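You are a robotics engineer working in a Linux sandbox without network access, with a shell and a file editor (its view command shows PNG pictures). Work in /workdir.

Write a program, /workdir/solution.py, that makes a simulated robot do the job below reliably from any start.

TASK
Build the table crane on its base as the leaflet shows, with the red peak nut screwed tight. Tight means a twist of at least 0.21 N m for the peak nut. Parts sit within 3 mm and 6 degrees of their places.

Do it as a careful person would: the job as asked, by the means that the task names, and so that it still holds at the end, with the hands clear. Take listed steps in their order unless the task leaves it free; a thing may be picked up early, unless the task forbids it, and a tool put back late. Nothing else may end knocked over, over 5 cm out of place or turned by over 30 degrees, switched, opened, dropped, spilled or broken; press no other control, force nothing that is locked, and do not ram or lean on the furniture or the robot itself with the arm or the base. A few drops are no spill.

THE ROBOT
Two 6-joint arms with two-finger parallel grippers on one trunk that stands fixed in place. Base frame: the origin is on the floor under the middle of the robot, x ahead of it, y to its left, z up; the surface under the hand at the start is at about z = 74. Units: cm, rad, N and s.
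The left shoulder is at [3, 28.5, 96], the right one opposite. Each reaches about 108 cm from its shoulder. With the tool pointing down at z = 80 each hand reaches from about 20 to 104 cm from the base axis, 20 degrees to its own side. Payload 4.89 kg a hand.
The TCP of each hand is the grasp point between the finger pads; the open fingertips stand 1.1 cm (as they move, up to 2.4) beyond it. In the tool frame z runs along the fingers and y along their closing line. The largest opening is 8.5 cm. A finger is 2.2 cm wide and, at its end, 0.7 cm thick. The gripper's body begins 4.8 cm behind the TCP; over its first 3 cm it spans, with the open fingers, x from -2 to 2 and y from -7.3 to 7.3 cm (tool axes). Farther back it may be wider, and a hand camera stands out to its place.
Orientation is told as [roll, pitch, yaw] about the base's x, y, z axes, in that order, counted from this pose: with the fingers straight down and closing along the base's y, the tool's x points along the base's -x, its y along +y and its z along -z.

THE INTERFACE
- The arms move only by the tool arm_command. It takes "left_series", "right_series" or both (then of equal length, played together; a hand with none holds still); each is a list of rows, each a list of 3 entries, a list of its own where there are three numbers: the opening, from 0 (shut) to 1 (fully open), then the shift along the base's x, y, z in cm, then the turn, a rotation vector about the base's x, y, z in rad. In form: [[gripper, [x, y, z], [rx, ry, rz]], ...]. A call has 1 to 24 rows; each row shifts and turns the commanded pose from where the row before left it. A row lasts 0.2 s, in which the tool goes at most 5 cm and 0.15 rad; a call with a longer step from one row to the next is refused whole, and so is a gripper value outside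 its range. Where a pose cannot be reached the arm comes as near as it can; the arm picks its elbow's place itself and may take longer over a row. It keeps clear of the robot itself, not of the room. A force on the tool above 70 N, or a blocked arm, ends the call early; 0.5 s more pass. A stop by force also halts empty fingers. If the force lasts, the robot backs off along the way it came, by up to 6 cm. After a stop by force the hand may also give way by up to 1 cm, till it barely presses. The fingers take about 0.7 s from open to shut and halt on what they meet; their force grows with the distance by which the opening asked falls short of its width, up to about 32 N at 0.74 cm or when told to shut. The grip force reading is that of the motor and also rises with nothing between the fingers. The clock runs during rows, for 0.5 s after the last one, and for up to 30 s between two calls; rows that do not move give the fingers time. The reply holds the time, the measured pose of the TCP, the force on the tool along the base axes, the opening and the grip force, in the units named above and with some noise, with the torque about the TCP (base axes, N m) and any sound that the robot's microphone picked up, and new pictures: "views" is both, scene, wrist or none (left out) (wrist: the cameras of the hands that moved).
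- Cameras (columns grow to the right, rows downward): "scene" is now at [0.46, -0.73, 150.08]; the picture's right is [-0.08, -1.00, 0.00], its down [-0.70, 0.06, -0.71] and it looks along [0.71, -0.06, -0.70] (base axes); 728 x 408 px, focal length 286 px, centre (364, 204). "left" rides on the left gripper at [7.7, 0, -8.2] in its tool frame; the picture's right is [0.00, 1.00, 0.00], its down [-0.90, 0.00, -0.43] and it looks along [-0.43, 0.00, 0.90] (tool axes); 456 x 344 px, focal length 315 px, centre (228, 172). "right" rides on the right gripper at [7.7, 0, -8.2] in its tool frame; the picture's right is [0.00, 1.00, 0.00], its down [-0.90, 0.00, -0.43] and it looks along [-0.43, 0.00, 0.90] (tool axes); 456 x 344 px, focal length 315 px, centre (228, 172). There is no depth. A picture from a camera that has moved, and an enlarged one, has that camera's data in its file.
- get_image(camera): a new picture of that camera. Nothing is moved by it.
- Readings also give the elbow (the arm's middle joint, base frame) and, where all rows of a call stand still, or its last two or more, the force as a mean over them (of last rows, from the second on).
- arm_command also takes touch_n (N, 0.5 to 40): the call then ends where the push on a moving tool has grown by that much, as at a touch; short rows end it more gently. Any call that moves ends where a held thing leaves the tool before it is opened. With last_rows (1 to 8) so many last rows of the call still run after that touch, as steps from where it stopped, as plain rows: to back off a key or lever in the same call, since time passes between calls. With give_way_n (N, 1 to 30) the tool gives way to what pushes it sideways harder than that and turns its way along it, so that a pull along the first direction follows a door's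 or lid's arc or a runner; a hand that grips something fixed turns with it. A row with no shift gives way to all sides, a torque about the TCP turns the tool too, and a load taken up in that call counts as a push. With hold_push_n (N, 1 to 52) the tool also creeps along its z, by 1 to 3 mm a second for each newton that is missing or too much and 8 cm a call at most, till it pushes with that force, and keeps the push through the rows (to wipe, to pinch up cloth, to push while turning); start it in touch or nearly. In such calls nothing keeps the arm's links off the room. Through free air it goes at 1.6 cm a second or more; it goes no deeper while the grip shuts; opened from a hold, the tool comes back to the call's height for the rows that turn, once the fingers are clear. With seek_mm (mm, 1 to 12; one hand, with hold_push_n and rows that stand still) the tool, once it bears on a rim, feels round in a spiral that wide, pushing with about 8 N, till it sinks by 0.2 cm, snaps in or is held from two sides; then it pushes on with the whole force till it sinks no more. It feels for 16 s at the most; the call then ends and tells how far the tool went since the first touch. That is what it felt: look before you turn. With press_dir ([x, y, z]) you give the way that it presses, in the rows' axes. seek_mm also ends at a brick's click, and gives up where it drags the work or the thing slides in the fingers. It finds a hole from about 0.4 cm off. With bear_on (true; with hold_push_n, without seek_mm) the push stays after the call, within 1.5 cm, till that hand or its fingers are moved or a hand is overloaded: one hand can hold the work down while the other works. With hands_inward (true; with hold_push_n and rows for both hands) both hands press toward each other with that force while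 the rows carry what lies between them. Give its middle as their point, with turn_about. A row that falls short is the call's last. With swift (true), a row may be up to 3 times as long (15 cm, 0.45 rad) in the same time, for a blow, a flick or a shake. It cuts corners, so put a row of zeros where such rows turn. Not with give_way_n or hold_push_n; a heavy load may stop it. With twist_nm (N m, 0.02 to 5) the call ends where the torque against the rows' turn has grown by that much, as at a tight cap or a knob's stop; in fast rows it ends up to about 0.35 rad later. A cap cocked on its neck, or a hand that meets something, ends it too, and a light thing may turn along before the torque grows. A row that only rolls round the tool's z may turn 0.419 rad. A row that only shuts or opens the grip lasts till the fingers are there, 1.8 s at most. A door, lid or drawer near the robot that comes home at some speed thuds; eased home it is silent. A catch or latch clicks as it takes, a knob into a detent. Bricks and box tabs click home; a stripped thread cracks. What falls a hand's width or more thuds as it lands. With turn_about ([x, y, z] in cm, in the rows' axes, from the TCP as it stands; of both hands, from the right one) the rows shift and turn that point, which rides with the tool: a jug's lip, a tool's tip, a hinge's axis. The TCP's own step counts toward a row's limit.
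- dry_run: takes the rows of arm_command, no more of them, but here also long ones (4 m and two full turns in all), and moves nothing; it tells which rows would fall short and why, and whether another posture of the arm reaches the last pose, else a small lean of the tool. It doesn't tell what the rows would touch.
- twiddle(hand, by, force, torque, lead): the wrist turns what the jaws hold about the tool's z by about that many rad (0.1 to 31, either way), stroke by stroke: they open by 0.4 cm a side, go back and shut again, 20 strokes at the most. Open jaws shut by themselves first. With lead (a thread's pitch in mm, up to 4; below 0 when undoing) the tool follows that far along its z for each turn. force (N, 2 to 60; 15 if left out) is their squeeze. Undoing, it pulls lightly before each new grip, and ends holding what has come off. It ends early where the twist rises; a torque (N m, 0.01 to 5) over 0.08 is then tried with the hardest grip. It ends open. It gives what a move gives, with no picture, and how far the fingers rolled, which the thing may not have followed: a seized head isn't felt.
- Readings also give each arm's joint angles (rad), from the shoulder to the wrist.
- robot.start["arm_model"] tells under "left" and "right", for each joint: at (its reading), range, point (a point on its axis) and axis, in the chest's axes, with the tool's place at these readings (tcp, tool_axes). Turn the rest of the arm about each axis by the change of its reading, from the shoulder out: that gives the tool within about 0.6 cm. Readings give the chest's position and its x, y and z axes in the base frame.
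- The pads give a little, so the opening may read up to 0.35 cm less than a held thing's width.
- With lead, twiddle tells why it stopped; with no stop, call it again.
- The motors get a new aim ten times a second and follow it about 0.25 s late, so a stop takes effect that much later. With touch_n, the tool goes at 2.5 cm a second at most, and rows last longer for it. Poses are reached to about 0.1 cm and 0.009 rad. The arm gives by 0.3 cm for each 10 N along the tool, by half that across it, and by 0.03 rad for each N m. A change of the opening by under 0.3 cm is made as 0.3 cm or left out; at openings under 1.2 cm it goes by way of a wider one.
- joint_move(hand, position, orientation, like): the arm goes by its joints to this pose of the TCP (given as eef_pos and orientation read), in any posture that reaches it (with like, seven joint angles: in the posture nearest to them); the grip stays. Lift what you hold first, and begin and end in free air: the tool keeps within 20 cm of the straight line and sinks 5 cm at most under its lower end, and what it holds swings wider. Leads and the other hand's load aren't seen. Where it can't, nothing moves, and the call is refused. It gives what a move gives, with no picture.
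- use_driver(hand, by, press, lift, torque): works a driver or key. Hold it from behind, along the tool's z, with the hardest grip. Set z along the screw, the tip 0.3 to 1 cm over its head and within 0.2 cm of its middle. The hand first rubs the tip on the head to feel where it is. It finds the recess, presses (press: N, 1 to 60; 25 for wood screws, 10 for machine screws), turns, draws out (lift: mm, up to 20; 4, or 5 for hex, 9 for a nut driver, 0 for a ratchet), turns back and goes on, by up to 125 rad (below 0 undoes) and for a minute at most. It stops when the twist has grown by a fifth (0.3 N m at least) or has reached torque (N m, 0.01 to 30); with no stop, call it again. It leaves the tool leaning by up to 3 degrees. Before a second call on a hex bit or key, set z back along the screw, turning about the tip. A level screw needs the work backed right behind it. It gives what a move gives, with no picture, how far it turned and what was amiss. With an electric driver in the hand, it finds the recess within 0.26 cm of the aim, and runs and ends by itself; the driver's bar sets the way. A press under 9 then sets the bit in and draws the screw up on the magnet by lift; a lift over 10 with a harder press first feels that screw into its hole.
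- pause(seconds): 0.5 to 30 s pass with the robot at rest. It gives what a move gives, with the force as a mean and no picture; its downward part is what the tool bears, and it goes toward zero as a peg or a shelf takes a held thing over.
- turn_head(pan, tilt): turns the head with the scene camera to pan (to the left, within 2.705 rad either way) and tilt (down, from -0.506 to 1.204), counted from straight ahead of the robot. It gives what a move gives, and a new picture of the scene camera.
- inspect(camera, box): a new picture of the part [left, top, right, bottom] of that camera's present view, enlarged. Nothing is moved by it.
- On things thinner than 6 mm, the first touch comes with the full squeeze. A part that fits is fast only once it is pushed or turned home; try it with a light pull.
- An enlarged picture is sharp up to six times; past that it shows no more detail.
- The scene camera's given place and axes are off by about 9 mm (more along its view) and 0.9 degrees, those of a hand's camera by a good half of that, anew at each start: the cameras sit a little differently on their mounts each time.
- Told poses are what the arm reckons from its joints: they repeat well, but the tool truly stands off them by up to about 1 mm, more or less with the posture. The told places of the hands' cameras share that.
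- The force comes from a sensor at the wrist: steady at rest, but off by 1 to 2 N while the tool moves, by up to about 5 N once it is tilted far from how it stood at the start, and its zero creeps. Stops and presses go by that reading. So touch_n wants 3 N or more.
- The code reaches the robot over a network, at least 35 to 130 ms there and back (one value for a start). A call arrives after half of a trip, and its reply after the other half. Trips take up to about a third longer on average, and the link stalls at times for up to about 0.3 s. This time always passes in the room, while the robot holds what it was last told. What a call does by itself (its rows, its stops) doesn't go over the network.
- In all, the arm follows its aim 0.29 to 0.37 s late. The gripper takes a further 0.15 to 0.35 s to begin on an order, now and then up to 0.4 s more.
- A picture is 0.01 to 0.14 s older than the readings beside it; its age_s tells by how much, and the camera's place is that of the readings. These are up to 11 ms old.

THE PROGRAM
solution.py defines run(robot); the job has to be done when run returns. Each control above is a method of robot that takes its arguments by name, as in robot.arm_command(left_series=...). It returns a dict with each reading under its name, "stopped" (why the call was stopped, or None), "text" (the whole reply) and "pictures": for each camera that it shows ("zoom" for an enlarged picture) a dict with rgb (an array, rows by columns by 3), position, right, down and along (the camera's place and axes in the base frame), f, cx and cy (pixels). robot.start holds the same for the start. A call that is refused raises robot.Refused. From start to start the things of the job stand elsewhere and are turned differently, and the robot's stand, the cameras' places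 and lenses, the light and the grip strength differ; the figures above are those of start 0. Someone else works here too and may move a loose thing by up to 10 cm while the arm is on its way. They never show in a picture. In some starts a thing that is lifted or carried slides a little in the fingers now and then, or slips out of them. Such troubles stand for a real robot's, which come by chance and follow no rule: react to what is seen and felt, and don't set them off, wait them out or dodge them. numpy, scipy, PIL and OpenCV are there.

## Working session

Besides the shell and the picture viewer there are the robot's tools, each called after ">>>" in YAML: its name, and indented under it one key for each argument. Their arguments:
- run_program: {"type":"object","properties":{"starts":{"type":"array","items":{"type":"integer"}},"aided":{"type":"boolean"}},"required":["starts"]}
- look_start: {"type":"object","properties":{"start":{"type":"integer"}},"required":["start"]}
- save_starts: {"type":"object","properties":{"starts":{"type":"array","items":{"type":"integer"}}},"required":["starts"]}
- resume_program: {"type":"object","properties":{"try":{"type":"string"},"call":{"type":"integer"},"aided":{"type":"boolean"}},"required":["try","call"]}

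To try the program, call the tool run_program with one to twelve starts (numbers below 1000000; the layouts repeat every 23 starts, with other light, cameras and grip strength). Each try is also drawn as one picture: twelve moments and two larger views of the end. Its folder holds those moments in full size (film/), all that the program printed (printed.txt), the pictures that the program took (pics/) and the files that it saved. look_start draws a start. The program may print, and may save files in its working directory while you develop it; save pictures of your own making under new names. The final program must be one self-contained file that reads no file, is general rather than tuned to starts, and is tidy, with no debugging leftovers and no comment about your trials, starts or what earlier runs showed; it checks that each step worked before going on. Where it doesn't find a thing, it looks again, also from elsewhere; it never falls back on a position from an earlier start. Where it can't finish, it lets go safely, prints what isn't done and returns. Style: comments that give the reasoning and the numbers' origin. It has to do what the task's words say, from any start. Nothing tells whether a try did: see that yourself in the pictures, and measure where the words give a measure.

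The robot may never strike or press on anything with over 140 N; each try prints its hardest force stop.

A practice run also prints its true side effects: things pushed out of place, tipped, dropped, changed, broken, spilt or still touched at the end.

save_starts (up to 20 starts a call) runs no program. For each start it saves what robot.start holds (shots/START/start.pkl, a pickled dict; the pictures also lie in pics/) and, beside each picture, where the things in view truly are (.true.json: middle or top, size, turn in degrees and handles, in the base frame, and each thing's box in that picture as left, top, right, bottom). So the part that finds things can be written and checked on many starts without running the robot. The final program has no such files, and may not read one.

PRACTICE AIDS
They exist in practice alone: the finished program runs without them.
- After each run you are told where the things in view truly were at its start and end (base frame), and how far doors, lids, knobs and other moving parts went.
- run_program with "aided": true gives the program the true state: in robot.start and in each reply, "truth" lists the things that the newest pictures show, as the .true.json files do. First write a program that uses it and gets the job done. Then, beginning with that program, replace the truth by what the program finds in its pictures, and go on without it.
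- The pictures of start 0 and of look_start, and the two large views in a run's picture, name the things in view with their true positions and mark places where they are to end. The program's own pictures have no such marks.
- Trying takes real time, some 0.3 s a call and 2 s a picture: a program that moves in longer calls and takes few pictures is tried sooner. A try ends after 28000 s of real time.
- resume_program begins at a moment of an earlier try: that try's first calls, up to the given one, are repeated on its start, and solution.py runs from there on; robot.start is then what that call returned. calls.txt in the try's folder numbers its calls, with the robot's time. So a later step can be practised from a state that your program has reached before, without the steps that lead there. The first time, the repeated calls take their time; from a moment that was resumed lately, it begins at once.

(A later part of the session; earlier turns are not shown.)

```bash
cd /workdir; cat src/f_plan.py
```

```text
# ------------------------------------------------------------------ planning

MOST_TILT = 62 * DEG    # beyond this the wrist comes down to the table
LEAST_SPARE = .5        # stretch kept in hand, as the elbow is slow near straight
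WAY_ROOM = 1.3          # room kept on the way between places
LOOSE_HEIGHT = 6.6      # the tallest loose part
CARRY = 3.              # what one more carry costs, as against a poor grip or a tilted hand
LIFT = 2.5              # height above a grip or a place at which a way begins or ends


def tilts(tools):
    return np.arccos(np.clip(-tools[..., 2, 2], -1, 1))


def level_pads(shape, tools, roll=0.):
    """Whether the pads close about level.  A round part would roll away from others; one with flat sides may lie askew."""
    return np.abs(tools[:, 2, 1]) < (.1 if shape.round else .55) + roll


def arm_line(arm, A, B):
    """Poses from A to B with the last joint turning evenly, so that it never meets its end stop."""
    roll = arm.rolls(np.array([A, B]))
    angle = abs(roll[1] - roll[0]) + 1.2 * length(A[:3, 2] - B[:3, 2])
    t = np.linspace(0, 1, int(max(apart(A, B)[0] / 1.2, angle / .07)) + 2)
    mixed = np.multiply.outer(1 - t, A) + np.multiply.outer(t, B)
    return arm.tools(mixed[:, :3, 3], unit(mixed[:, :3, 2]), roll[0] * (1 - t) + roll[1] * t)


def find_way(world, arm, A, B, gap, things, load=None):
    """Legs of a short, free way from A to B, or None.  If it can, it passes above any loose part, as one may have been moved."""
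    return way_above(world, arm, A, B, gap, things, load, LOOSE_HEIGHT) or way_above(world, arm, A, B, gap, things, load, 0)


def way_above(world, arm, A, B, gap, things, load, height):
    ends = np.array([A, B])
    end_room = world.hand_room(arm, ends, gap, things, load)
    end_spare = min(arm.spare(ends).min(), LEAST_SPARE) - .05
    rolls = arm.rolls(ends)
    known = {}

    def free(P, Q):
        key = P.tobytes() + Q.tobytes()
        if key not in known:
            leg = arm_line(arm, P, Q)
            known[key] = None
            if arm.spare(leg).min() > end_spare:
                # Near its ends a way can't have more room than they have.
                away = np.linalg.norm(leg[:, None, :3, 3] - ends[:, :3, 3], axis=2)
                needed = np.minimum(WAY_ROOM, (np.minimum(end_room - .1, .6) + .07 * away).min(1))
                floor = np.clip(1.5 * (np.linalg.norm(leg[:, None, :2, 3] - ends[:, :2, 3], axis=2).min(1) - 5), 0, height)
                if all((world.hand_room(arm, leg[k], gap, things, load, floor[k]) >= needed[k]).all()
                       for k in (slice(2, None, 5), slice(None))):
                    known[key] = leg
        return known[key]

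    def corner(k, d, tilt=1.):
        """End k shifted by d, with that share of its tilt, and drawn in toward the shoulder as far as the reach demands."""
        p = ends[k, :3, 3] + d - np.arange(0, 25, 1.5)[:, None] * unit((ends[k, :3, 3] - arm.root) * [1, 1, 0])
        tools = arm.tools(p, np.tile(unit(ends[k, :3, 2] * [tilt, tilt, 1]), (len(p), 1)), np.full(len(p), rolls[k]))
        return tools[np.argmax(arm.spare(tools) > LEAST_SPARE + .3)]

    def ways():
        yield [A, B]
        low = min(A[2, 3], B[2, 3])
        levels = world.table + np.array([7, 10, 13, 17, 22, 28, 34, 40, 47])
        for z in levels[levels > low + 1]:
            above = [corner(k, (z - T[2, 3]) * UP) if z > T[2, 3] + .5 else T for k, T in enumerate(ends)]
            yield from ([A, above[0], B], [A, above[1], B], [A, *above, B])
        # A hand that is tilted far may have to be righted before it can swing round.
        for z in levels[levels > low + 4][::2]:
            above = [corner(k, max(z - T[2, 3], 0) * UP) for k, T in enumerate(ends)]
            righted = [corner(k, max(z - T[2, 3], 0) * UP, .4) for k, T in enumerate(ends)]
            yield [A, above[0], *righted, above[1], B]
        # Out from under the jib, or round the tower: corners drawn by lot.
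        lots = np.random.default_rng(0)
        exits = [[corner(k, d) for d in lots.uniform([-16, -16, 0], [8, 16, 14], (40, 3))] for k in (0, 1)]
        exits = [[T] + [Q for Q in drawn if free(*[(T, Q), (Q, T)][k]) is not None][:6]
                 for k, (T, drawn) in enumerate(zip(ends, exits))]
        for P, Q, z in itertools.product(*exits, levels[[3, 6, 8]]):
            above = [corner(k, T[:3, 3] - ends[k, :3, 3] + max(z - T[2, 3], 0) * UP) for k, T in enumerate((P, Q))]
            yield [A, P, *above, Q, B]

    for stops in ways():
        pairs = [(P, Q) for P, Q in zip(stops, stops[1:]) if sum(apart(P, Q)) > 1e-3] or [(A, B)]
        if all(free(P, Q) is not None for P, Q in pairs):
            return [free(P, Q) for P, Q in pairs]
    return None


def stance_costs(world, arm, shape, T, grips, things, rise, rolls=(0,), shut_cost=.6):
    """For each grip on a part at T: the cost of the best tool pose (inf if there is none), and that pose.

    The hand has to be free to rise that far from it.  A roll tips the hand about its x axis for more reach;
    the part then rights itself between the closing pads.  shut_cost is paid where the way straight up is barred.
    """
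    tips = [pose([0, 0, fingertip(g.width) - .5]) for g in grips]
    rolled = np.array([[g.tool @ tip @ pose([0, 0, -g.width / 2 * abs(a)], turn([a, 0, 0])) @ inverse(tip)
                        for a in rolls] for g, tip in zip(grips, tips)])
    tools = (T @ shape.alike[None, :, None] @ rolled[:, None]).reshape(-1, 4, 4)
    count = len(shape.alike) * len(rolls)
    roll = np.abs(np.resize(rolls, len(tools)))
    ok = (tilts(tools) < MOST_TILT) & level_pads(shape, tools, roll)
    cost = np.full(len(tools), np.inf)
    high = [t for t in things if t.middle[2] > world.table + LOOSE_HEIGHT]
    for gap in {g.open for g in grips}:
        i = np.flatnonzero(ok & np.repeat([g.open == gap for g in grips], count))
        spare = np.minimum(arm.spare(tools[i]), arm.spare(shifted(tools[i], rise * UP)))
        i, spare = i[spare > LEAST_SPARE], spare[spare > LEAST_SPARE]
        room = np.full(len(i), np.inf)
        for up in (0, rise / 2, rise):
            if len(i):
                room = np.minimum(room, world.hand_room(arm, shifted(tools[i], up * UP), gap, things))
                i, spare, room = i[room > .15], spare[room > .15], room[room > .15]
        if len(i):
            shut = np.min([world.hand_room(arm, shifted(tools[i], up * UP), gap, high) for up in (7, 12, 17, 22)], 0) < .8
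            cost[i] = (.8 * tilts(tools[i]) ** 2 + 8 * roll[i] + .6 * np.maximum(0, 1 - room / .6) + np.where(shut, shut_cost, 0)
                       + .4 * np.maximum(0, 1 - spare / 2.5) + .03 * arm.rolls(tools[i]) ** 2)
    cost, tools = cost.reshape(len(grips), count), tools.reshape(len(grips), count, 4, 4)
    best = cost.argmin(1)
    return cost.min(1), tools[np.arange(len(grips)), best]


class Move:
    """One carry: a hand takes a part with a grip at pick and lets go of it at place; if final, that is on the crane."""

    def __init__(self, cost, hand, thing, grip, pick, place, final):
        self.cost, self.hand, self.thing, self.grip = cost, hand, thing, grip
        self.pick, self.place, self.final = pick, place, final


class Planner:
    def __init__(self, world, hands):
        self.world, self.hands = world, hands
        self.cleared = {}    # for each part, where it lay when it was last found to stay within reach
        self.failed = []     # tool poses at which something went wrong

    def next_move(self):
        """The next carry: one that makes room for later steps if that is needed, else one that serves this step."""
        world = self.world
        number = len(world.crane)
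        step = STEPS[number - 1]
        move = self.bring_base() if number == 1 else self.rescue() if step.name in ('mast', 'deck', 'jib') else None
        if move:
            return move
        places = self.places(number, world.things)
        picks = {thing: self.picks(thing, world.others(thing)) for thing in world.loose(step.name)}
        moves = [move for thing in picks for move in self.direct(thing, picks[thing], places)]
        for move in sorted(moves, key=lambda move: move.cost)[:6]:
            if self.passable(move, picks[move.thing], step.depth + 1):
                return move
        for thing in picks:
            move = self.detour(thing, picks[thing], places) or self.make_room(thing)
            if move:
                return move
        raise Stuck(('no hand can take the %s to its place' if picks else 'the %s is nowhere to be seen') % step.name)

    def passable(self, move, picks, rise):
        """Whether there are ways to the part and on to its place.  If there is none to it, that pick is struck off."""
        world, hand, shape, above = self.world, move.hand, move.thing.shape, shifted(move.pick, LIFT * UP)
        if not find_way(world, hand.arm, hand.rest, above, move.grip.open, world.things):
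            costs, tools = picks[hand]
            costs[np.abs(tools - move.pick)[:, :3, :3].max((1, 2)) < .1] = np.inf
            return False
        return bool(find_way(world, hand.arm, above, shifted(move.place, rise * UP), move.grip.width,
                             world.others(move.thing), carried(shape, move.grip.tool)))

    def places(self, number, things, crane=None):
        """Options to put in the part with this number.  The wrist turns the nut, so that has to be held from straight above."""
        step, part = STEPS[number - 1], (crane or self.world.foreseen())[number]
        return self.options(part.shape, part.pose, things, step.depth + 1, .01 if step.name == 'nut' else math.pi)

    def turn_of(self, thing):
        """The number of the last step that could want this part."""
        return max(number for number, step in enumerate(STEPS, 1) if step.name == thing.shape.name)

    def put_aside(self, thing):
        """A move to a spot where a part can be had when its turn comes."""
        world, number = self.world, self.turn_of(thing)
        ahead = world.foreseen()[len(world.crane):number]
        places = self.places(number, world.others(*world.loose()) + ahead)
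        return self.detour(thing, self.picks(thing, world.others(thing)), places, ahead)

    def rescue(self):
        """A move for a part that the growing crane would shut in."""
        world = self.world
        for thing in world.loose():
            number = self.turn_of(thing)
            if number > len(world.crane) and length(thing.middle - self.cleared.get(thing, 0)) > .5:
                gone = [t for t in world.loose() if self.turn_of(t) < number]
                then = world.others(thing, *gone) + world.foreseen()[len(world.crane):number]
                self.cleared[thing] = thing.middle
                # A grip that only just works may not work by then; at a cost of 1.3 the hand is tilted by about 50 degrees.
                now = min(cost.min() for cost, _ in self.picks(thing, world.others(thing, *gone)).values())
                fair = self.within_reach(thing, then, max(1.3, now + .5))
                move = None if fair else self.put_aside(thing) or self.make_room(thing)
                if move:
                    del self.cleared[thing]
                    return move
        return None

    def within_reach(self, thing, things, limit=np.inf):
        """Whether a hand can take a part, at less than that cost, and bring it out."""
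        for hand, (cost, tools) in self.picks(thing, things).items():
            for k in np.argsort(cost)[:2]:
                grip = thing.shape.grips[k]
                if cost[k] < limit and find_way(self.world, hand.arm, shifted(tools[k], LIFT * UP), hand.rest, grip.width,
                                              things, carried(thing.shape, grip.tool)):
                    return True
        return False

    def make_room(self, thing):
        """A move that takes a neighbour away, if neighbours are what keeps the hands off a part."""
        world = self.world
        gaps = {t: world.part_room(thing, [t]) + length(t.middle - thing.middle) / 5 for t in world.loose() if t is not thing}
        near = sorted((t for t in gaps if gaps[t] < 6), key=gaps.get)
        if self.within_reach(thing, world.others(thing)) or not self.within_reach(thing, world.others(thing, *near)):
            return None
        alone = [t for t in near if self.within_reach(thing, world.others(thing, t))]
        return next(filter(None, map(self.put_aside, alone + near)), None)

    def bring_base(self):
        """A move that slides the base, as little as may be, to where the hands reach all of the crane."""
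        world = self.world
        base = world.crane[0]
        fixed = world.others(base, *world.loose())

        def serves(T):
            crane = world.foreseen(T)
            return all(min(cost.min() for cost, _ in self.places(n, fixed + crane[:n], crane).values()) < 1.1
                       for n in (10, 11, 15, 14, 12, 13))

        def in_the_way(shift):
            path = [Thing(base.shape, shifted(base.pose, t * shift)) for t in np.linspace(0, 1, int(length(shift)) + 2)[1:]]
            return [t for t in world.others(base) if world.part_room(t, path) < min(.8, world.part_room(t, [base]) - .05)]

        if serves(base.pose):
            return None
        shifts = grid(np.arange(-18, 1, 1.5), np.arange(-15, 16, 1.5), (0,))
        # Putting a part out of the way counts as much as 4 cm more of sliding.
        blocks = [in_the_way(shift) for shift in shifts]
        for k in np.argsort([length(shift) + 4 * len(things) for shift, things in zip(shifts, blocks)]):
            T = shifted(base.pose, shifts[k])
            if not set(blocks[k]) & set(fixed) and serves(T):
                if blocks[k]:
                    move = self.put_aside(blocks[k][0])
                else:
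                    things = world.others(base)
                    picks = self.picks(base, things)
                    hand = min(picks, key=lambda h: picks[h][0].min())
                    best = picks[hand][0].argmin()
                    pick = picks[hand][1][best]
                    move = Move(0, hand, base, base.shape.grips[best], pick, shifted(pick, shifts[k]), False)
                if move and np.isfinite(move.cost):
                    return move
        return None

    def options(self, shape, T, things, rise=LIFT, pitch=math.pi, **more):
        """For each hand, the cost of every grip on a part at T, and the tool poses."""
        ks = [k for k, g in enumerate(shape.grips) if g.pitch <= pitch]
        found = {}
        for hand in self.hands:
            cost, tools = np.full(len(shape.grips), np.inf), np.zeros((len(shape.grips), 4, 4))
            cost[ks], tools[ks] = stance_costs(self.world, hand.arm, shape, T, [shape.grips[k] for k in ks], things, rise, **more)
            for tool in self.failed:
                cost += (np.abs(tools - tool)[:, :3] < [.3, .3, .3, 1.5]).all((1, 2))
            found[hand] = (cost, tools)
        return found

    def picks(self, thing, things):
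        """Options to take a part where it is, with rolled hands if no level hand does well."""
        found = self.options(thing.shape, thing.pose, things)
        if min(cost.min() for cost, _ in found.values()) > .8:
            found = self.options(thing.shape, thing.pose, things, rolls=np.arange(-15, 16, 5) * DEG)
        own = np.array([g.cost for g in thing.shape.grips])
        return {hand: (cost + own, tools) for hand, (cost, tools) in found.items()}

    def direct(self, thing, picks, places):
        """Moves that take a part to its place with one grip, the best first."""
        moves = []
        for hand in self.hands:
            cost = picks[hand][0] + places[hand][0]
            moves += [Move(cost[k], hand, thing, thing.shape.grips[k], picks[hand][1][k], places[hand][1][k], True)
                      for k in np.argsort(cost)[:4] if np.isfinite(cost[k])]
        return sorted(moves, key=lambda move: move.cost)

    def free_spots(self, thing, things, count=14):
        """Well spaced spots on the table, those with much room and near the part first."""
        points = np.c_[self.world.spots, np.full(len(self.world.spots), self.world.table)]
        room = np.full(len(points), 9. + thing.shape.radius)
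        for other in things:
            room = np.minimum(room, np.linalg.norm(points[:, None, :2] - other.balls[0][:, ::3, :2], axis=2).min(1))
        merit = room - .08 * np.linalg.norm(points - thing.middle, axis=1) - .15 * np.maximum(points[:, 0] - 74, 0)
        spots = []
        while len(spots) < count and merit.max() > -np.inf:
            spots.append(points[merit.argmax()])
            merit[np.linalg.norm(points - spots[-1], axis=1) < 6] = -np.inf
        return spots

    def detour(self, thing, picks, places, ahead=()):
        """A move that sets a part down where, or as, it is fewer carries from its place.

        ahead: parts of the crane that will stand by then.
        """
        shape, world = thing.shape, self.world
        own = np.array([g.cost for g in shape.grips])
        levels = np.array([rest_costs(shape, k) for k in range(len(shape.rests))])
        # What is still to pay once the part is held with a grip: its place, or another rest and so on.
        onward = {hand: places[hand][0] + own for hand in self.hands}
        for _ in shape.rests:
            from_rest = (levels + np.minimum(*onward.values())).min(1)
            by_table = (levels + from_rest[:, None]).min(0) + own + CARRY
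            onward = {hand: np.minimum(cost, by_table) for hand, cost in onward.items()}
        now, then = world.others(thing), world.others(thing) + list(ahead)
        ideals = (levels + np.minimum(*(cost for cost, _ in picks.values()))).min(1) + from_rest
        spots = self.free_spots(thing, then)
        best = None
        for r in np.argsort(ideals):
            for rank, spot in enumerate(spots):
                if np.isinf(ideals[r]) or best and best.cost < ideals[r] + .15 * rank:
                    break
                for yaw in np.arange(0, 360, 30) * DEG:
                    T = lying(shape, shape.rests[r], yaw, spot)
                    if world.part_room(Thing(shape, T), then) < 1.5:
                        continue
                    cost, hand, k, tool = self.best_stance(shape, T, now, levels[r], {h: picks[h][0] for h in picks})
                    if np.isfinite(cost) and not (best and cost + from_rest[r] > best.cost):
                        cost += self.best_stance(shape, T, then, levels[r], onward, shut_cost=5)[0] + .05 * rank
                        move = Move(cost, hand, thing, shape.grips[k], picks[hand][1][k], tool, False)
                        if cost < (best.cost if best else np.inf) and self.passable(move, picks, LIFT):
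                            best = move
        return best

    def way_down(self, hand):
        """The tool pose at which a hand can set down what it holds, just as it holds it."""
        thing, things = hand.holds, self.world.others(hand.holds)
        shape, grip = thing.shape, Grip(hand.grip, hand.width, 0)
        for spot in self.free_spots(thing, things):
            for rest in shape.rests:
                poses = [lying(shape, rest, yaw, spot) for yaw in np.arange(0, 360, 30) * DEG]
                found = [stance_costs(self.world, hand.arm, shape, T, [grip], things, LIFT, shut_cost=np.inf)
                         for T in poses if self.world.part_room(Thing(shape, T), things) > 1.5]
                found = [(cost[0], tools[0]) for cost, tools in found if np.isfinite(cost[0])]
                if found:
                    return min(found, key=first)[1]
        # It fits none of its rests, so it is lowered under an upright hand and left to topple.
        for spot in self.free_spots(thing, things):
            tool = hand.arm.tools(spot[None], -UP[None], np.zeros(1))[0]
            reach = max(apply(inverse(hand.grip), shape.corners)[:, 2].max(), fingertip(hand.width) + .3)
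            if self.world.hand_room(hand.arm, shifted(tool, (reach + LIFT) * UP)[None], grip.open, things, hand.load)[0] > 1:
                return shifted(tool, reach * UP)
        raise Stuck('there is no place to set the %s down' % shape.name)

    def best_stance(self, shape, T, things, least, dues, **more):
        """Tries the most promising grips on a part at T.  Gives cost (with its dues), hand, grip number and tool pose."""
        best = (np.inf, None, None, None)
        for hand in self.hands:
            promise = least + dues[hand]
            ks = [k for k in np.argsort(promise)[:6] if np.isfinite(promise[k])]
            if ks:
                cost, tools = stance_costs(self.world, hand.arm, shape, T, [shape.grips[k] for k in ks], things, LIFT, **more)
                cost += dues[hand][ks]
                if cost.min() < best[0]:
                    best = (cost.min(), hand, ks[cost.argmin()], tools[cost.argmin()])
        return best


def lying(shape, rest, yaw, spot):
    """The pose of a part in one of its rests, with its middle over a spot."""
    T = spin(yaw) @ rest
    return shifted(T, spot - apply(T, shape.middle[None])[..., 0, :] * [1, 1, 0])


@functools.lru_cache(None)
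def rest_costs(shape, number):
    """What each grip costs at the least on a part in one of its rests on an empty table."""
    costs = []
    for grip in shape.grips:
        tools = shape.rests[number] @ shape.alike @ grip.tool
        balls = np.vstack([pad_balls(grip.open), gripper_balls(grip.open) + [0, 0, 0, .25]])
        low = (apply(tools, balls[:, :3])[..., 2] - balls[:, 3]).min(1)
        ok = (tilts(tools) < MOST_TILT) & level_pads(shape, tools) & (low > .15)
        costs.append(np.where(ok, .8 * tilts(tools) ** 2, np.inf).min())
    return np.array(costs)
```

```bash
cd /workdir; cat src/g_view.py src/h_search.py
```

```text
# ------------------------------------------------------------------- seeing

COLOURS = ['table', 'orange', 'red', 'yellow', 'blue', 'stone', 'white', 'paper', 'dark', 'black']
TABLE_COLOUR = np.array([.75, 1, .89], np.float32)    # the table's green in white light


def ramp(x, zero, one):
    return np.clip((x - zero) / (one - zero), 0, 1)


def table_colour(image):
    """The table's colour in a picture, or None.  Warm or cold light moves red against blue, but not green against both."""
    r, g, b = np.log(image[::3, ::3] + 1).transpose(2, 0, 1)
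    table = (np.abs(2 * g - r - b - .42) < .17) & (np.abs(b - r - .2) < .35) & (g > 4.1)
    return np.median(image[::3, ::3][table], 0) if table.mean() > .06 else None


def sort_colours(image):
    """For each of COLOURS, how much each pixel looks like it.  The image is scaled to the table's colour.

    The limits lie midway between the colours that the parts show in sun and shade.
    """
    red, green, blue = image.transpose(2, 0, 1)
    light, tint = image.mean(2), 2 * green - red - blue
    r, g, b = np.log(image + .06).transpose(2, 0, 1)
    # The table's tint is 0.36; grey sides pick up a third of that from it.
    grey = ramp(tint, .23, .15) * ramp(np.abs(r - b), .6, .35)
    window = ramp(b - r, .3, .5) * ramp(light, .4, .3) * ramp(b - g, .3, .15)
    return {'table': ramp(tint, .17, .25) * ramp(np.abs(r - b + .17), .35, .25),
            'orange': ramp(r - b, .4, .9) * ramp(r - g, .25, .45) * ramp(r - g, 1.15, .9),
            'red': ramp(r - g, .5, .9) * ramp(g - b, .55, .3),
            'yellow': ramp(g - b, .45, .9) * ramp(r - g, .5, .35),
            'blue': ramp(b - g, .15, .35) * ramp(b - r, .4, .8),
            'stone': grey * ramp(light, .12, .25) * ramp(light, 1.45, 1.25),
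            'white': np.maximum(grey * (.8 * ramp(light, .25, .45) + .2 * ramp(light, 1.05, 1.2)), .8 * window),
            'paper': grey * ramp(light, .9, 1.1),
            'dark': grey * ramp(light, .1, .2) * ramp(light, .95, .75),
            'black': ramp(light, .45, .3) * ramp(np.abs(r - b), 1, .7)}


def entry(planes, origin, rays):
    """How far along each ray a convex hull begins; inf for a miss."""
    rate = rays @ planes[:, :3].T + 1e-12
    at = -(planes[:, :3] @ origin + planes[:, 3]) / rate
    near, far = np.where(rate < 0, at, 0).max(-1), np.where(rate > 0, at, np.inf).min(-1)
    return np.where(near < far, near, np.inf)


class View:
    """What a hand's camera sees with the tool at a pose; a picture is added once the hand is there."""

    def __init__(self, hand, tool, gap):
        self.hand, self.tool, self.gap = hand, tool, gap
        self.f, self.centre, self.size = hand.lens

    def expose(self, rgb):
        image = cv2.GaussianBlur(rgb.astype(np.float32), (0, 0), .8)
        seen = table_colour(image)
        if seen is not None:
            self.hand.white = seen / TABLE_COLOUR
        self.image = image / self.hand.white
        self.colours = sort_colours(self.image)
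        return self

    @property
    def camera(self):
        return self.tool @ self.hand.mount

    def project(self, points):
        """Pixels and depths of points."""
        local = apply(inverse(self.camera), points)
        depth = np.maximum(local[..., 2], .1)
        return self.centre + self.f * local[..., :2] / depth[..., None], depth

    def frames(self, point):
        return (np.abs(self.project(point[None])[0] - self.centre) < self.size / 2).all()

    def rays(self, pixels):
        """Directions through pixels, each 1 cm of depth long."""
        return np.concatenate([(pixels - self.centre) / self.f, np.ones_like(pixels[..., :1])], -1) @ self.camera[:3, :3].T


class Sight:
    """What a view has to offer past the fingers and the things that are known already."""

    def __init__(self, view, things):
        self.view = view
        # Drawn at half size: the depth of the nearest known surface, and the number of its colour.
        half = view.size // 2
        depth, paint = np.full(half[::-1], 999, np.float32), np.zeros(half[::-1], np.uint8)
        balls = np.vstack([pad_balls(view.gap), gripper_balls(view.gap) + [0, 0, 0, .25]])
        pixels, far = view.project(apply(view.tool, balls[:, :3]))
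        for i in np.argsort(-far):
            if far[i] > 4:
                radius = int(view.f * balls[i, 3] / far[i] / 2 + 1)
                cv2.circle(depth, tuple(int(x) for x in pixels[i] / 2), radius, far[i] - balls[i, 3], -1)
        for thing in things:
            eye = apply(inverse(thing.pose), view.camera[None, :3, 3])[0]
            for planes, corners, colour in thing.shape.hulls:
                pixels = view.project(apply(thing.pose, corners))[0] / 2
                (u0, v0), (u1, v1) = np.clip([pixels.min(0), pixels.max(0) + 2], 0, half).astype(int)
                if u1 > u0 and v1 > v0:
                    rays = view.rays(2 * np.dstack(np.meshgrid(np.arange(u0, u1), np.arange(v0, v1))) + .5)
                    found = entry(planes, eye, rays @ thing.pose[:3, :3])
                    nearer = found < depth[v0:v1, u0:u1]
                    depth[v0:v1, u0:u1][nearer] = found[nearer]
                    paint[v0:v1, u0:u1][nearer] = COLOURS.index(colour) if colour in COLOURS else 0
        # Widened by 3 pixels, so that a known thing's own rim isn't taken for something else.
        depth, paint = (cv2.resize(a, tuple(view.size), interpolation=cv2.INTER_NEAREST) for a in (depth, paint))
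        self.front = cv2.erode(depth, np.ones((7, 7), np.uint8))
        self.paint = np.where(paint > 0, paint, cv2.dilate(paint, np.ones((7, 7), np.uint8)))
        self.maps = {}

    def evidence(self, colour, pixels, depth):
        """How much the pixels look like a new thing of this colour, and whether it could be seen there at that depth."""
        if colour not in self.maps:
            colours, own = self.view.colours, COLOURS.index(colour)
            explained = np.choose(self.paint, [np.float32(0)] + [colours[c] for c in COLOURS[1:]])
            self.maps[colour] = colours[colour] * (1 - explained), np.where((self.paint == own) & (own > 0), 0, self.front)
        likeness, front = self.maps[colour]
        return sample(likeness, pixels), sample(front, pixels, cv2.INTER_NEAREST) > depth


def sample(image, pixels, how=cv2.INTER_LINEAR):
    """Values of an image at rows x columns of pixel positions; 0 outside it."""
    pixels = np.clip(pixels, -9, 9999).astype(np.float32)
    return cv2.remap(image, pixels[..., 0], pixels[..., 1], how)


class Marks:
    """The points on a part's edges that a view would show with the part at T."""

    def __init__(self, sight, shape, T):
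        self.view = view = sight.view
        edges, eye = shape.edges, apply(inverse(T), view.camera[None, :3, 3])[0]
        to_eye = unit(eye - edges[:, :3])
        facing = np.c_[(to_eye * edges[:, 6:9]).sum(1), (to_eye * edges[:, 9:12]).sum(1)]
        # An edge shows where it is on the outline, or is sharp and has both its faces in view.
        edges = edges[((facing[:, 0] > 0) != (facing[:, 1] > 0)) | (edges[:, 12] > 0) & (facing.min(1) > .08)]
        for planes, _, _ in shape.hulls:
            edges = edges[entry(planes + [0, 0, 0, .02], eye, edges[:, :3] - eye) > 1]
        pixels, depth = view.project(apply(T, edges[:, :3]))
        free = (np.abs(pixels - view.centre) < view.size / 2 - 4).all(1) & (depth > 3)
        free[free] = sight.front[tuple(pixels[free].astype(int).T[::-1])] > depth[free] - .5
        self.shown = edges[free, 13].sum() / (edges[:, 13].sum() + 1e-9)
        edges, self.pixels, self.depths = edges[free], pixels[free], depth[free]
        self.points = edges[:, :3]
        along = (view.project(apply(T, edges[:, :3] + .01 * edges[:, 3:6]))[0] - self.pixels) / .01
        self.lengths = edges[:, 13] * np.linalg.norm(along, axis=1)
        self.normals = unit(along)[:, ::-1] * [-1, 1]

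    def match(self, reach):
        """Pairs each point with an edge in the picture, up to about reach (cm) away."""
        view, pixels, along = self.view, self.pixels, self.normals[:, ::-1] * [1, -1]
        self.spots, self.blur = pixels, 1.
        self.strength = self.offsets = np.zeros(len(pixels))
        if not len(pixels):
            return self
        span = reach * view.f / np.median(self.depths)
        self.blur = max(.3 * span, .6)
        steps = np.arange(-math.ceil(span) - 3, math.ceil(span) + 4)
        across = pixels[:, None] + steps[:, None] * self.normals[:, None]
        profile = sum(sample(view.image, across + k * along[:, None]) for k in (-1.5, 0, 1.5)) / 3
        slope = np.linalg.norm(profile[:, 2:] - profile[:, :-2], axis=2) / 2
        before, here, after, steps = slope[:, :-2], slope[:, 1:-1], slope[:, 2:], steps[2:-2]
        merit = ((here >= before) & (here > after)) * np.sqrt(here) * np.exp(-.5 * (steps / (.6 * span + .5)) ** 2)
        best = np.arange(len(pixels)), merit.argmax(1)
        bend = np.minimum(before[best] - 2 * here[best] + after[best], -1e-9)
        self.offsets = steps[best[1]] + np.clip(.5 * (before[best] - after[best]) / bend, -.5, .5)
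        self.spots = pixels + self.offsets[:, None] * self.normals
        # Grain makes slopes of up to 0.02 a pixel; a clear edge has 0.07.
        self.strength = ramp(here[best], .02, .07) * (merit[best] > 0)
        return self

    @property
    def weights(self):
        """About every 4 pixels of edge count as one measurement."""
        return self.strength * self.lengths / 4

    def misses(self, T):
        return ((self.view.project(apply(T, self.points))[0] - self.spots) * self.normals).sum(1) / self.blur


def settle(misses, weights, x, doubt, rounds=3):
    """Robust least squares for x, which is expected within doubt of zero."""
    for _ in range(rounds):
        r = misses(x)
        J = np.array([misses(x + 1e-5 * e) - r for e in np.eye(len(x))]) / 1e-5
        w = weights / (1 + r ** 2) ** 2
        x = x - np.linalg.solve(J * w @ J.T + np.diag(doubt ** -2.), J @ (w * r) + x / doubt ** 2)
    return x


def nudged(T, x, about, axes=np.eye(3)):
    """T shifted by x[:3] and turned by x[3:] about a point; both are told in the given axes."""
    return shifted(turned_about(T, about, turn(axes @ x[3:])), axes @ x[:3])


def fit(shape, T, sights, doubt, reaches=(.5, .3, .15, .1), axes=np.eye(3)):
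    """The pose near T at which a part's edges match the views best.  doubt: how far it may shift and turn."""
    x, about = np.zeros(6), apply(T, shape.middle[None])[0]
    for reach in reaches:
        marks = [Marks(sight, shape, nudged(T, x, about, axes)).match(reach) for sight in sights]

        def misses(y):
            moved = nudged(T, y, about, axes)
            return np.concatenate([m.misses(moved) for m in marks])
        x = settle(misses, np.concatenate([m.weights for m in marks]), x, np.asarray(doubt, float))
    return nudged(T, x, about, axes)


# ---------------------------------------------------------------- searching

RESTING = np.array([1, 1, .05, .02, .02, .3])    # how far a part on a known floor may shift and turn in a fit
LEANING = np.array([1, 1, 1, .3, .3, .3])
IN_HAND = np.array([.3, .1, .3, .02, .15, .02])    # the same for a held part, in the tool's axes
GOOD = .5      # a true pose scores 0.6 to 0.95
ABSENT = .36   # an empty place scores less than this
# The table as far as the arms reach, in cells of 0.5 cm.
CELLS = np.dstack(np.meshgrid(np.arange(35, 125, .5), np.arange(-80, 80, .5), indexing='ij'))


def leanings(shape):
    """Like a part's rests, but for 60 evenly spread directions that may point down."""
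    k = np.arange(60) + .5
    z, angle = 1 - k / 30, k * math.pi * (3 - math.sqrt(5))
    downs = np.c_[np.sqrt(1 - z ** 2) * np.cos(angle), np.sqrt(1 - z ** 2) * np.sin(angle), z]
    # Turns that leave the part the same make many of them one; of a round part only the slope matters.
    azimuth = np.arctan2(downs[:, 1], downs[:, 0]) % (2 * math.pi)
    downs = turn(np.outer(np.arange(15, 180, 15) * DEG, [0, 1, 0])) @ UP if shape.round else downs[azimuth < 2 * math.pi / len(shape.alike)]
    return [pose((shape.corners @ down).max() * UP, swing(down, -UP)) for down in downs]


def at_height(cells, z):
    return np.dstack([cells, np.full(cells.shape[:2], z)])


def stencils(shape, outlines, size, band):
    """For each colour of a part: where a picture should show it, and a band round that where it shouldn't."""
    colours = list(dict.fromkeys(['any'] + [colour for _, colour in shape.pieces]))
    label = np.zeros(size[::-1], np.uint8)
    for (_, colour), pixels in zip(shape.pieces, outlines):
        hull = cv2.convexHull((16 * pixels).astype(np.int32))
        cv2.fillConvexPoly(label, hull, colours.index(colour) + 1, shift=4)
    for number, colour in enumerate(colours[1:], 2):
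        inside = label == number
        near = cv2.dilate(inside.view(np.uint8), np.ones((2 * band + 1,) * 2, np.uint8)) > 0
        yield colour, inside, near & ~inside & (label != 1)


def judge(shape, T, sights, expected=False):
    """How well the views bear out a part at T (0 to 1), and how many whole views of it that rests on.

    Its edges have to show, and its colour has to stand out from what is round it.  A part that is expected there,
    in the hand or on the crane, often has its like behind it, so it only has to show its colour.
    """
    sums, edges, seen = {}, np.zeros(2), 0.
    for sight in sights:
        view = sight.view
        marks = Marks(sight, shape, T).match(.1)
        if marks.shown < .1:
            continue
        seen += marks.shown
        edges += marks.lengths @ (marks.strength * ramp(np.abs(marks.offsets), 2, 1)), marks.lengths.sum()
        outlines = [view.project(apply(T, corners))[0] for corners, _ in shape.pieces]
        depth = view.project(apply(T, shape.middle[None]))[1][0]
        band = max(2, round(.35 * view.f / max(depth, 5)))
        low, high = np.clip([np.vstack(outlines).min(0) - band, np.vstack(outlines).max(0) + band + 2], 0, view.size).astype(int)
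        pixels = np.dstack(np.meshgrid(np.arange(low[0], high[0]), np.arange(low[1], high[1])))
        for colour, *areas in stencils(shape, [o - low for o in outlines], high - low, band):
            likeness, shown = sight.evidence(colour, pixels, depth - .5)
            if expected:
                likeness, shown = sample(view.colours[colour], pixels) * areas[0], sample(sight.front, pixels) > depth - .5
            sums[colour] = sums.get(colour, 0) + np.array([[likeness[a & shown].sum(), (a & shown).sum()] for a in areas])
    contrasts = [np.subtract(*(s[:, 0] / (s[:, 1] + 1))) for s in sums.values() if s[0, 1] > 15]
    if not contrasts:
        return 0., 0.
    return math.sqrt(max(np.mean(contrasts), 0) * edges[0] / (edges[1] + 1)), seen


def slid_poses(shape, T, sight, count=5):
    """Poses to which a held part may have slid from T, by a sweep over all that the pads allow: those with most edges in place."""
    view, axes = sight.view, sight.view.tool[:3, :3]
    du, dv = (cv2.Sobel(view.image, -1, k, 1 - k, scale=1 / 8) for k in (1, 0))
    # For 8 directions: where an edge runs across that direction, widened to half a step of the sweep.
    maps = [ramp(np.linalg.norm(math.cos(a) * du + math.sin(a) * dv, axis=2), .02, .07) for a in np.arange(8) * math.pi / 8]
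    maps = np.vstack([cv2.GaussianBlur(cv2.dilate(m, np.ones((3, 3))), (0, 0), 1.5) for m in maps])
    shifts = grid(np.arange(-1, 1.01, .1), (0,), np.arange(-.8, 1.51, .1))
    pivot, found = apply(view.tool, [[0, 0, 1.5]])[0], []
    for angle in np.arange(-42, 43, 3) * DEG:
        turned = nudged(T, np.array([0, 0, 0, 0, angle, 0]), pivot, axes)
        marks = Marks(sight, shape, turned)
        if len(marks.points):
            pixels = np.clip(view.project(apply(turned, marks.points) + (shifts @ axes.T)[:, None])[0], 0, view.size - 1)
            pixels[..., 1] += np.round(np.arctan2(*marks.normals.T[::-1]) * 8 / math.pi) % 8 * view.size[1]
            scores = sample(maps, pixels) @ marks.lengths / marks.lengths.sum()
            found.append((scores.max(), shifted(turned, axes @ shifts[scores.argmax()])))
    return [T for _, T in sorted(found, key=first)[-count:]]


def find_in_hand(shape, T, view):
    """The score and pose of a held part that was at T.  Slides are rare, so a far one has to score better than a near one."""
    sights, axes = [Sight(view, [])], view.tool[:3, :3]
    poses = [fit(shape, start, sights, IN_HAND, (.25, .15, .08), axes) for start in [T] + slid_poses(shape, T, sights[0])]
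    scores = [judge(shape, P, sights, True)[0] for P in poses]
    k = np.argmax([score - .03 * apart(P, T)[0] - .1 * apart(P, T)[1] for score, P in zip(scores, poses)])
    return scores[k], poses[k]


def vote(sights, colour, z):
    """For each cell at height z: its mean likeness to a colour over the views that show it."""
    total, count = 0, 0
    for sight in sights:
        likeness, shown = sight.evidence(colour, *sight.view.project(at_height(CELLS, z)))
        total, count = total + likeness * shown, count + shown
    return (total / np.maximum(count, 1)).astype(np.float32)


def table_top(sights, z):
    """The cells that the views show to be on the table: those within the outline of its green."""
    green = cv2.erode((vote(sights, 'table', z) > .6).view(np.uint8), np.ones((5, 5), np.uint8))
    top = np.zeros_like(green)
    if green.any():
        cv2.fillConvexPoly(top, cv2.convexHull(cv2.findNonZero(green)), 1)
    return top > 0


def patches(shape, sights, floor, area):
    """Middles of the patches of a part's colour that no known thing explains, the strongest first."""
    width = min(.25 * shape.radius, 1.5)
    votes = cv2.GaussianBlur(vote(sights, shape.colour, floor + 1.2) * area, (0, 0), width / .5)
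    while votes.max() > .3:
        peak = CELLS[np.unravel_index(votes.argmax(), votes.shape)]
        near = np.linalg.norm(CELLS - peak, axis=2) < shape.radius
        # The mean of the joined cells is nearer to the part's middle than the peak is.
        labels = cv2.connectedComponents(((votes > .4 * votes.max()) & near).view(np.uint8))[1]
        joined = labels == labels.flat[votes.argmax()]
        yield CELLS[joined].mean(0)
        votes[joined | (np.linalg.norm(CELLS - peak, axis=2) < 3 * width)] = 0


def rough_poses(shape, sights, spot, floor, rests, count):
    """Tries a part at every yaw and place round a spot, against views redrawn as seen from above.  Gives the best poses."""
    scale, z = np.clip(22 / shape.radius, 3, 8), floor + 1.2
    span = 2 * math.pi / len(shape.alike) if len(rests) == 1 and lean(rests[0]) < .1 else 2 * math.pi
    yaws = np.linspace(0, span, math.ceil(span / min(.7 / shape.radius, .2)), endpoint=False)
    poses = lying(shape, np.array(rests)[:, None], yaws, np.r_[spot, floor]).reshape(-1, 4, 4)
    play = int(max(.6 * shape.radius, 1.5) * scale)
    scores = np.zeros((len(poses), 2 * play + 1, 2 * play + 1), np.float32)
    for sight in sights:
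        eye = sight.view.camera[:3, 3]
        outlines = []
        for corners, _ in shape.pieces:
            rays = apply(poses, corners) - eye
            outlines.append((eye[:2] + rays[..., :2] * (z - eye[2]) / rays[..., 2:] - spot) * scale)
        half = int(max(np.abs(o).max() for o in outlines)) + 4
        steps = np.arange(-half - play, half + play + 1) / scale
        pixels, depth = sight.view.project(at_height(spot + np.dstack(np.meshgrid(steps, steps)), z))
        windows = {}
        for k in range(len(poses)):
            for colour, inside, band in stencils(shape, [o[k] + half for o in outlines], (2 * half + 1,) * 2, 3):
                if colour not in windows:
                    likeness, shown = sight.evidence(colour, pixels, depth)
                    windows[colour] = (likeness - .5) * shown
                weights = inside / (inside.sum() + 20) - band / (band.sum() + 20)
                scores[k] += cv2.matchTemplate(windows[colour], weights.astype(np.float32), cv2.TM_CCORR)
    best = scores.max((1, 2)).reshape(len(rests), -1)
    peaks = np.flatnonzero((best >= np.roll(best, 1, 1)) & (best >= np.roll(best, -1, 1)) & (best > max(.7 * best.max(), 0)))
    found = []
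    for k in peaks[np.argsort(-best.flat[peaks])]:
        row, column = np.unravel_index(scores[k].argmax(), scores[k].shape)
        T = shifted(poses[k], np.array([column - play, row - play, 0]) / scale)
        if len(found) < count and all(apart(shape.likest(T, other), other)[1] > .25 for other in found):
            found.append(T)
    return found


def best_sights(sights, point, count=3):
    """The views that show a point freely, steeply and from near."""
    merits = []
    for sight in sights:
        pixels, depth = sight.view.project(point + grid((-2, 0, 2), (-2, 0, 2), (0,))[None])
        steep = unit(sight.view.camera[:3, 3] - point)[2]
        shown = (sample(sight.front, pixels, cv2.INTER_NEAREST) > depth - 1).mean()
        merits.append(shown ** 2 * steep / math.sqrt(depth.mean()) * (steep > .45) * (shown > .3) * (depth.min() > 9))
    return [sights[i] for i in np.argsort(merits)[::-1][:count] if merits[i] > 0]


def search(shape, sights, floor, area, rests, doubt=RESTING, count=4):
    """For each patch of a part's colour within an area: the best pose for the part there and its score."""
    for spot in itertools.islice(patches(shape, sights, floor, area), 10):
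        chosen = best_sights(sights, np.r_[spot, floor + 1.2])
        poses = [fit(shape, T, chosen, doubt) for T in rough_poses(shape, chosen, spot, floor, rests, count)] if chosen else []
        verdicts = [judge(shape, T, chosen) for T in poses]
        if poses:
            k = np.argmax([score * min(seen / .5, 1) for score, seen in verdicts])
            yield verdicts[k][0] * min(verdicts[k][1] / .5, 1), poses[k]


def find_leaflet(sights, z):
    """The pose of the leaflet's foot, or None: the nearest straight edge of white that is far longer than any grey part."""
    paper = (vote(sights, 'paper', z) > .5).view(np.uint8)
    starts = CELLS[1:][paper[1:] > paper[:-1]]
    lines = []
    for angle in np.arange(-30, 31) * DEG:
        depth = starts @ [math.cos(angle), math.sin(angle)]
        lines += [starts[np.abs(depth - d) < .6] for d in np.unique((2 * depth).round()) / 2]
    lines = [points for points in lines if len(np.unique(points[:, 1])) > 44]
    if not lines:
        return None
    nearest = min(points[:, 0].mean() for points in lines)
    points = max((points for points in lines if points[:, 0].mean() < nearest + 1.5), key=len)
    slope, offset = np.polyfit(points[:, 1], points[:, 0], 1)
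    y = np.percentile(points[:, 1], [5, 95]).mean()
    return pose([offset + slope * y - .25, y, z], turn(-math.atan(slope) * UP) @ turn([0, 16 * DEG, 0]))
```

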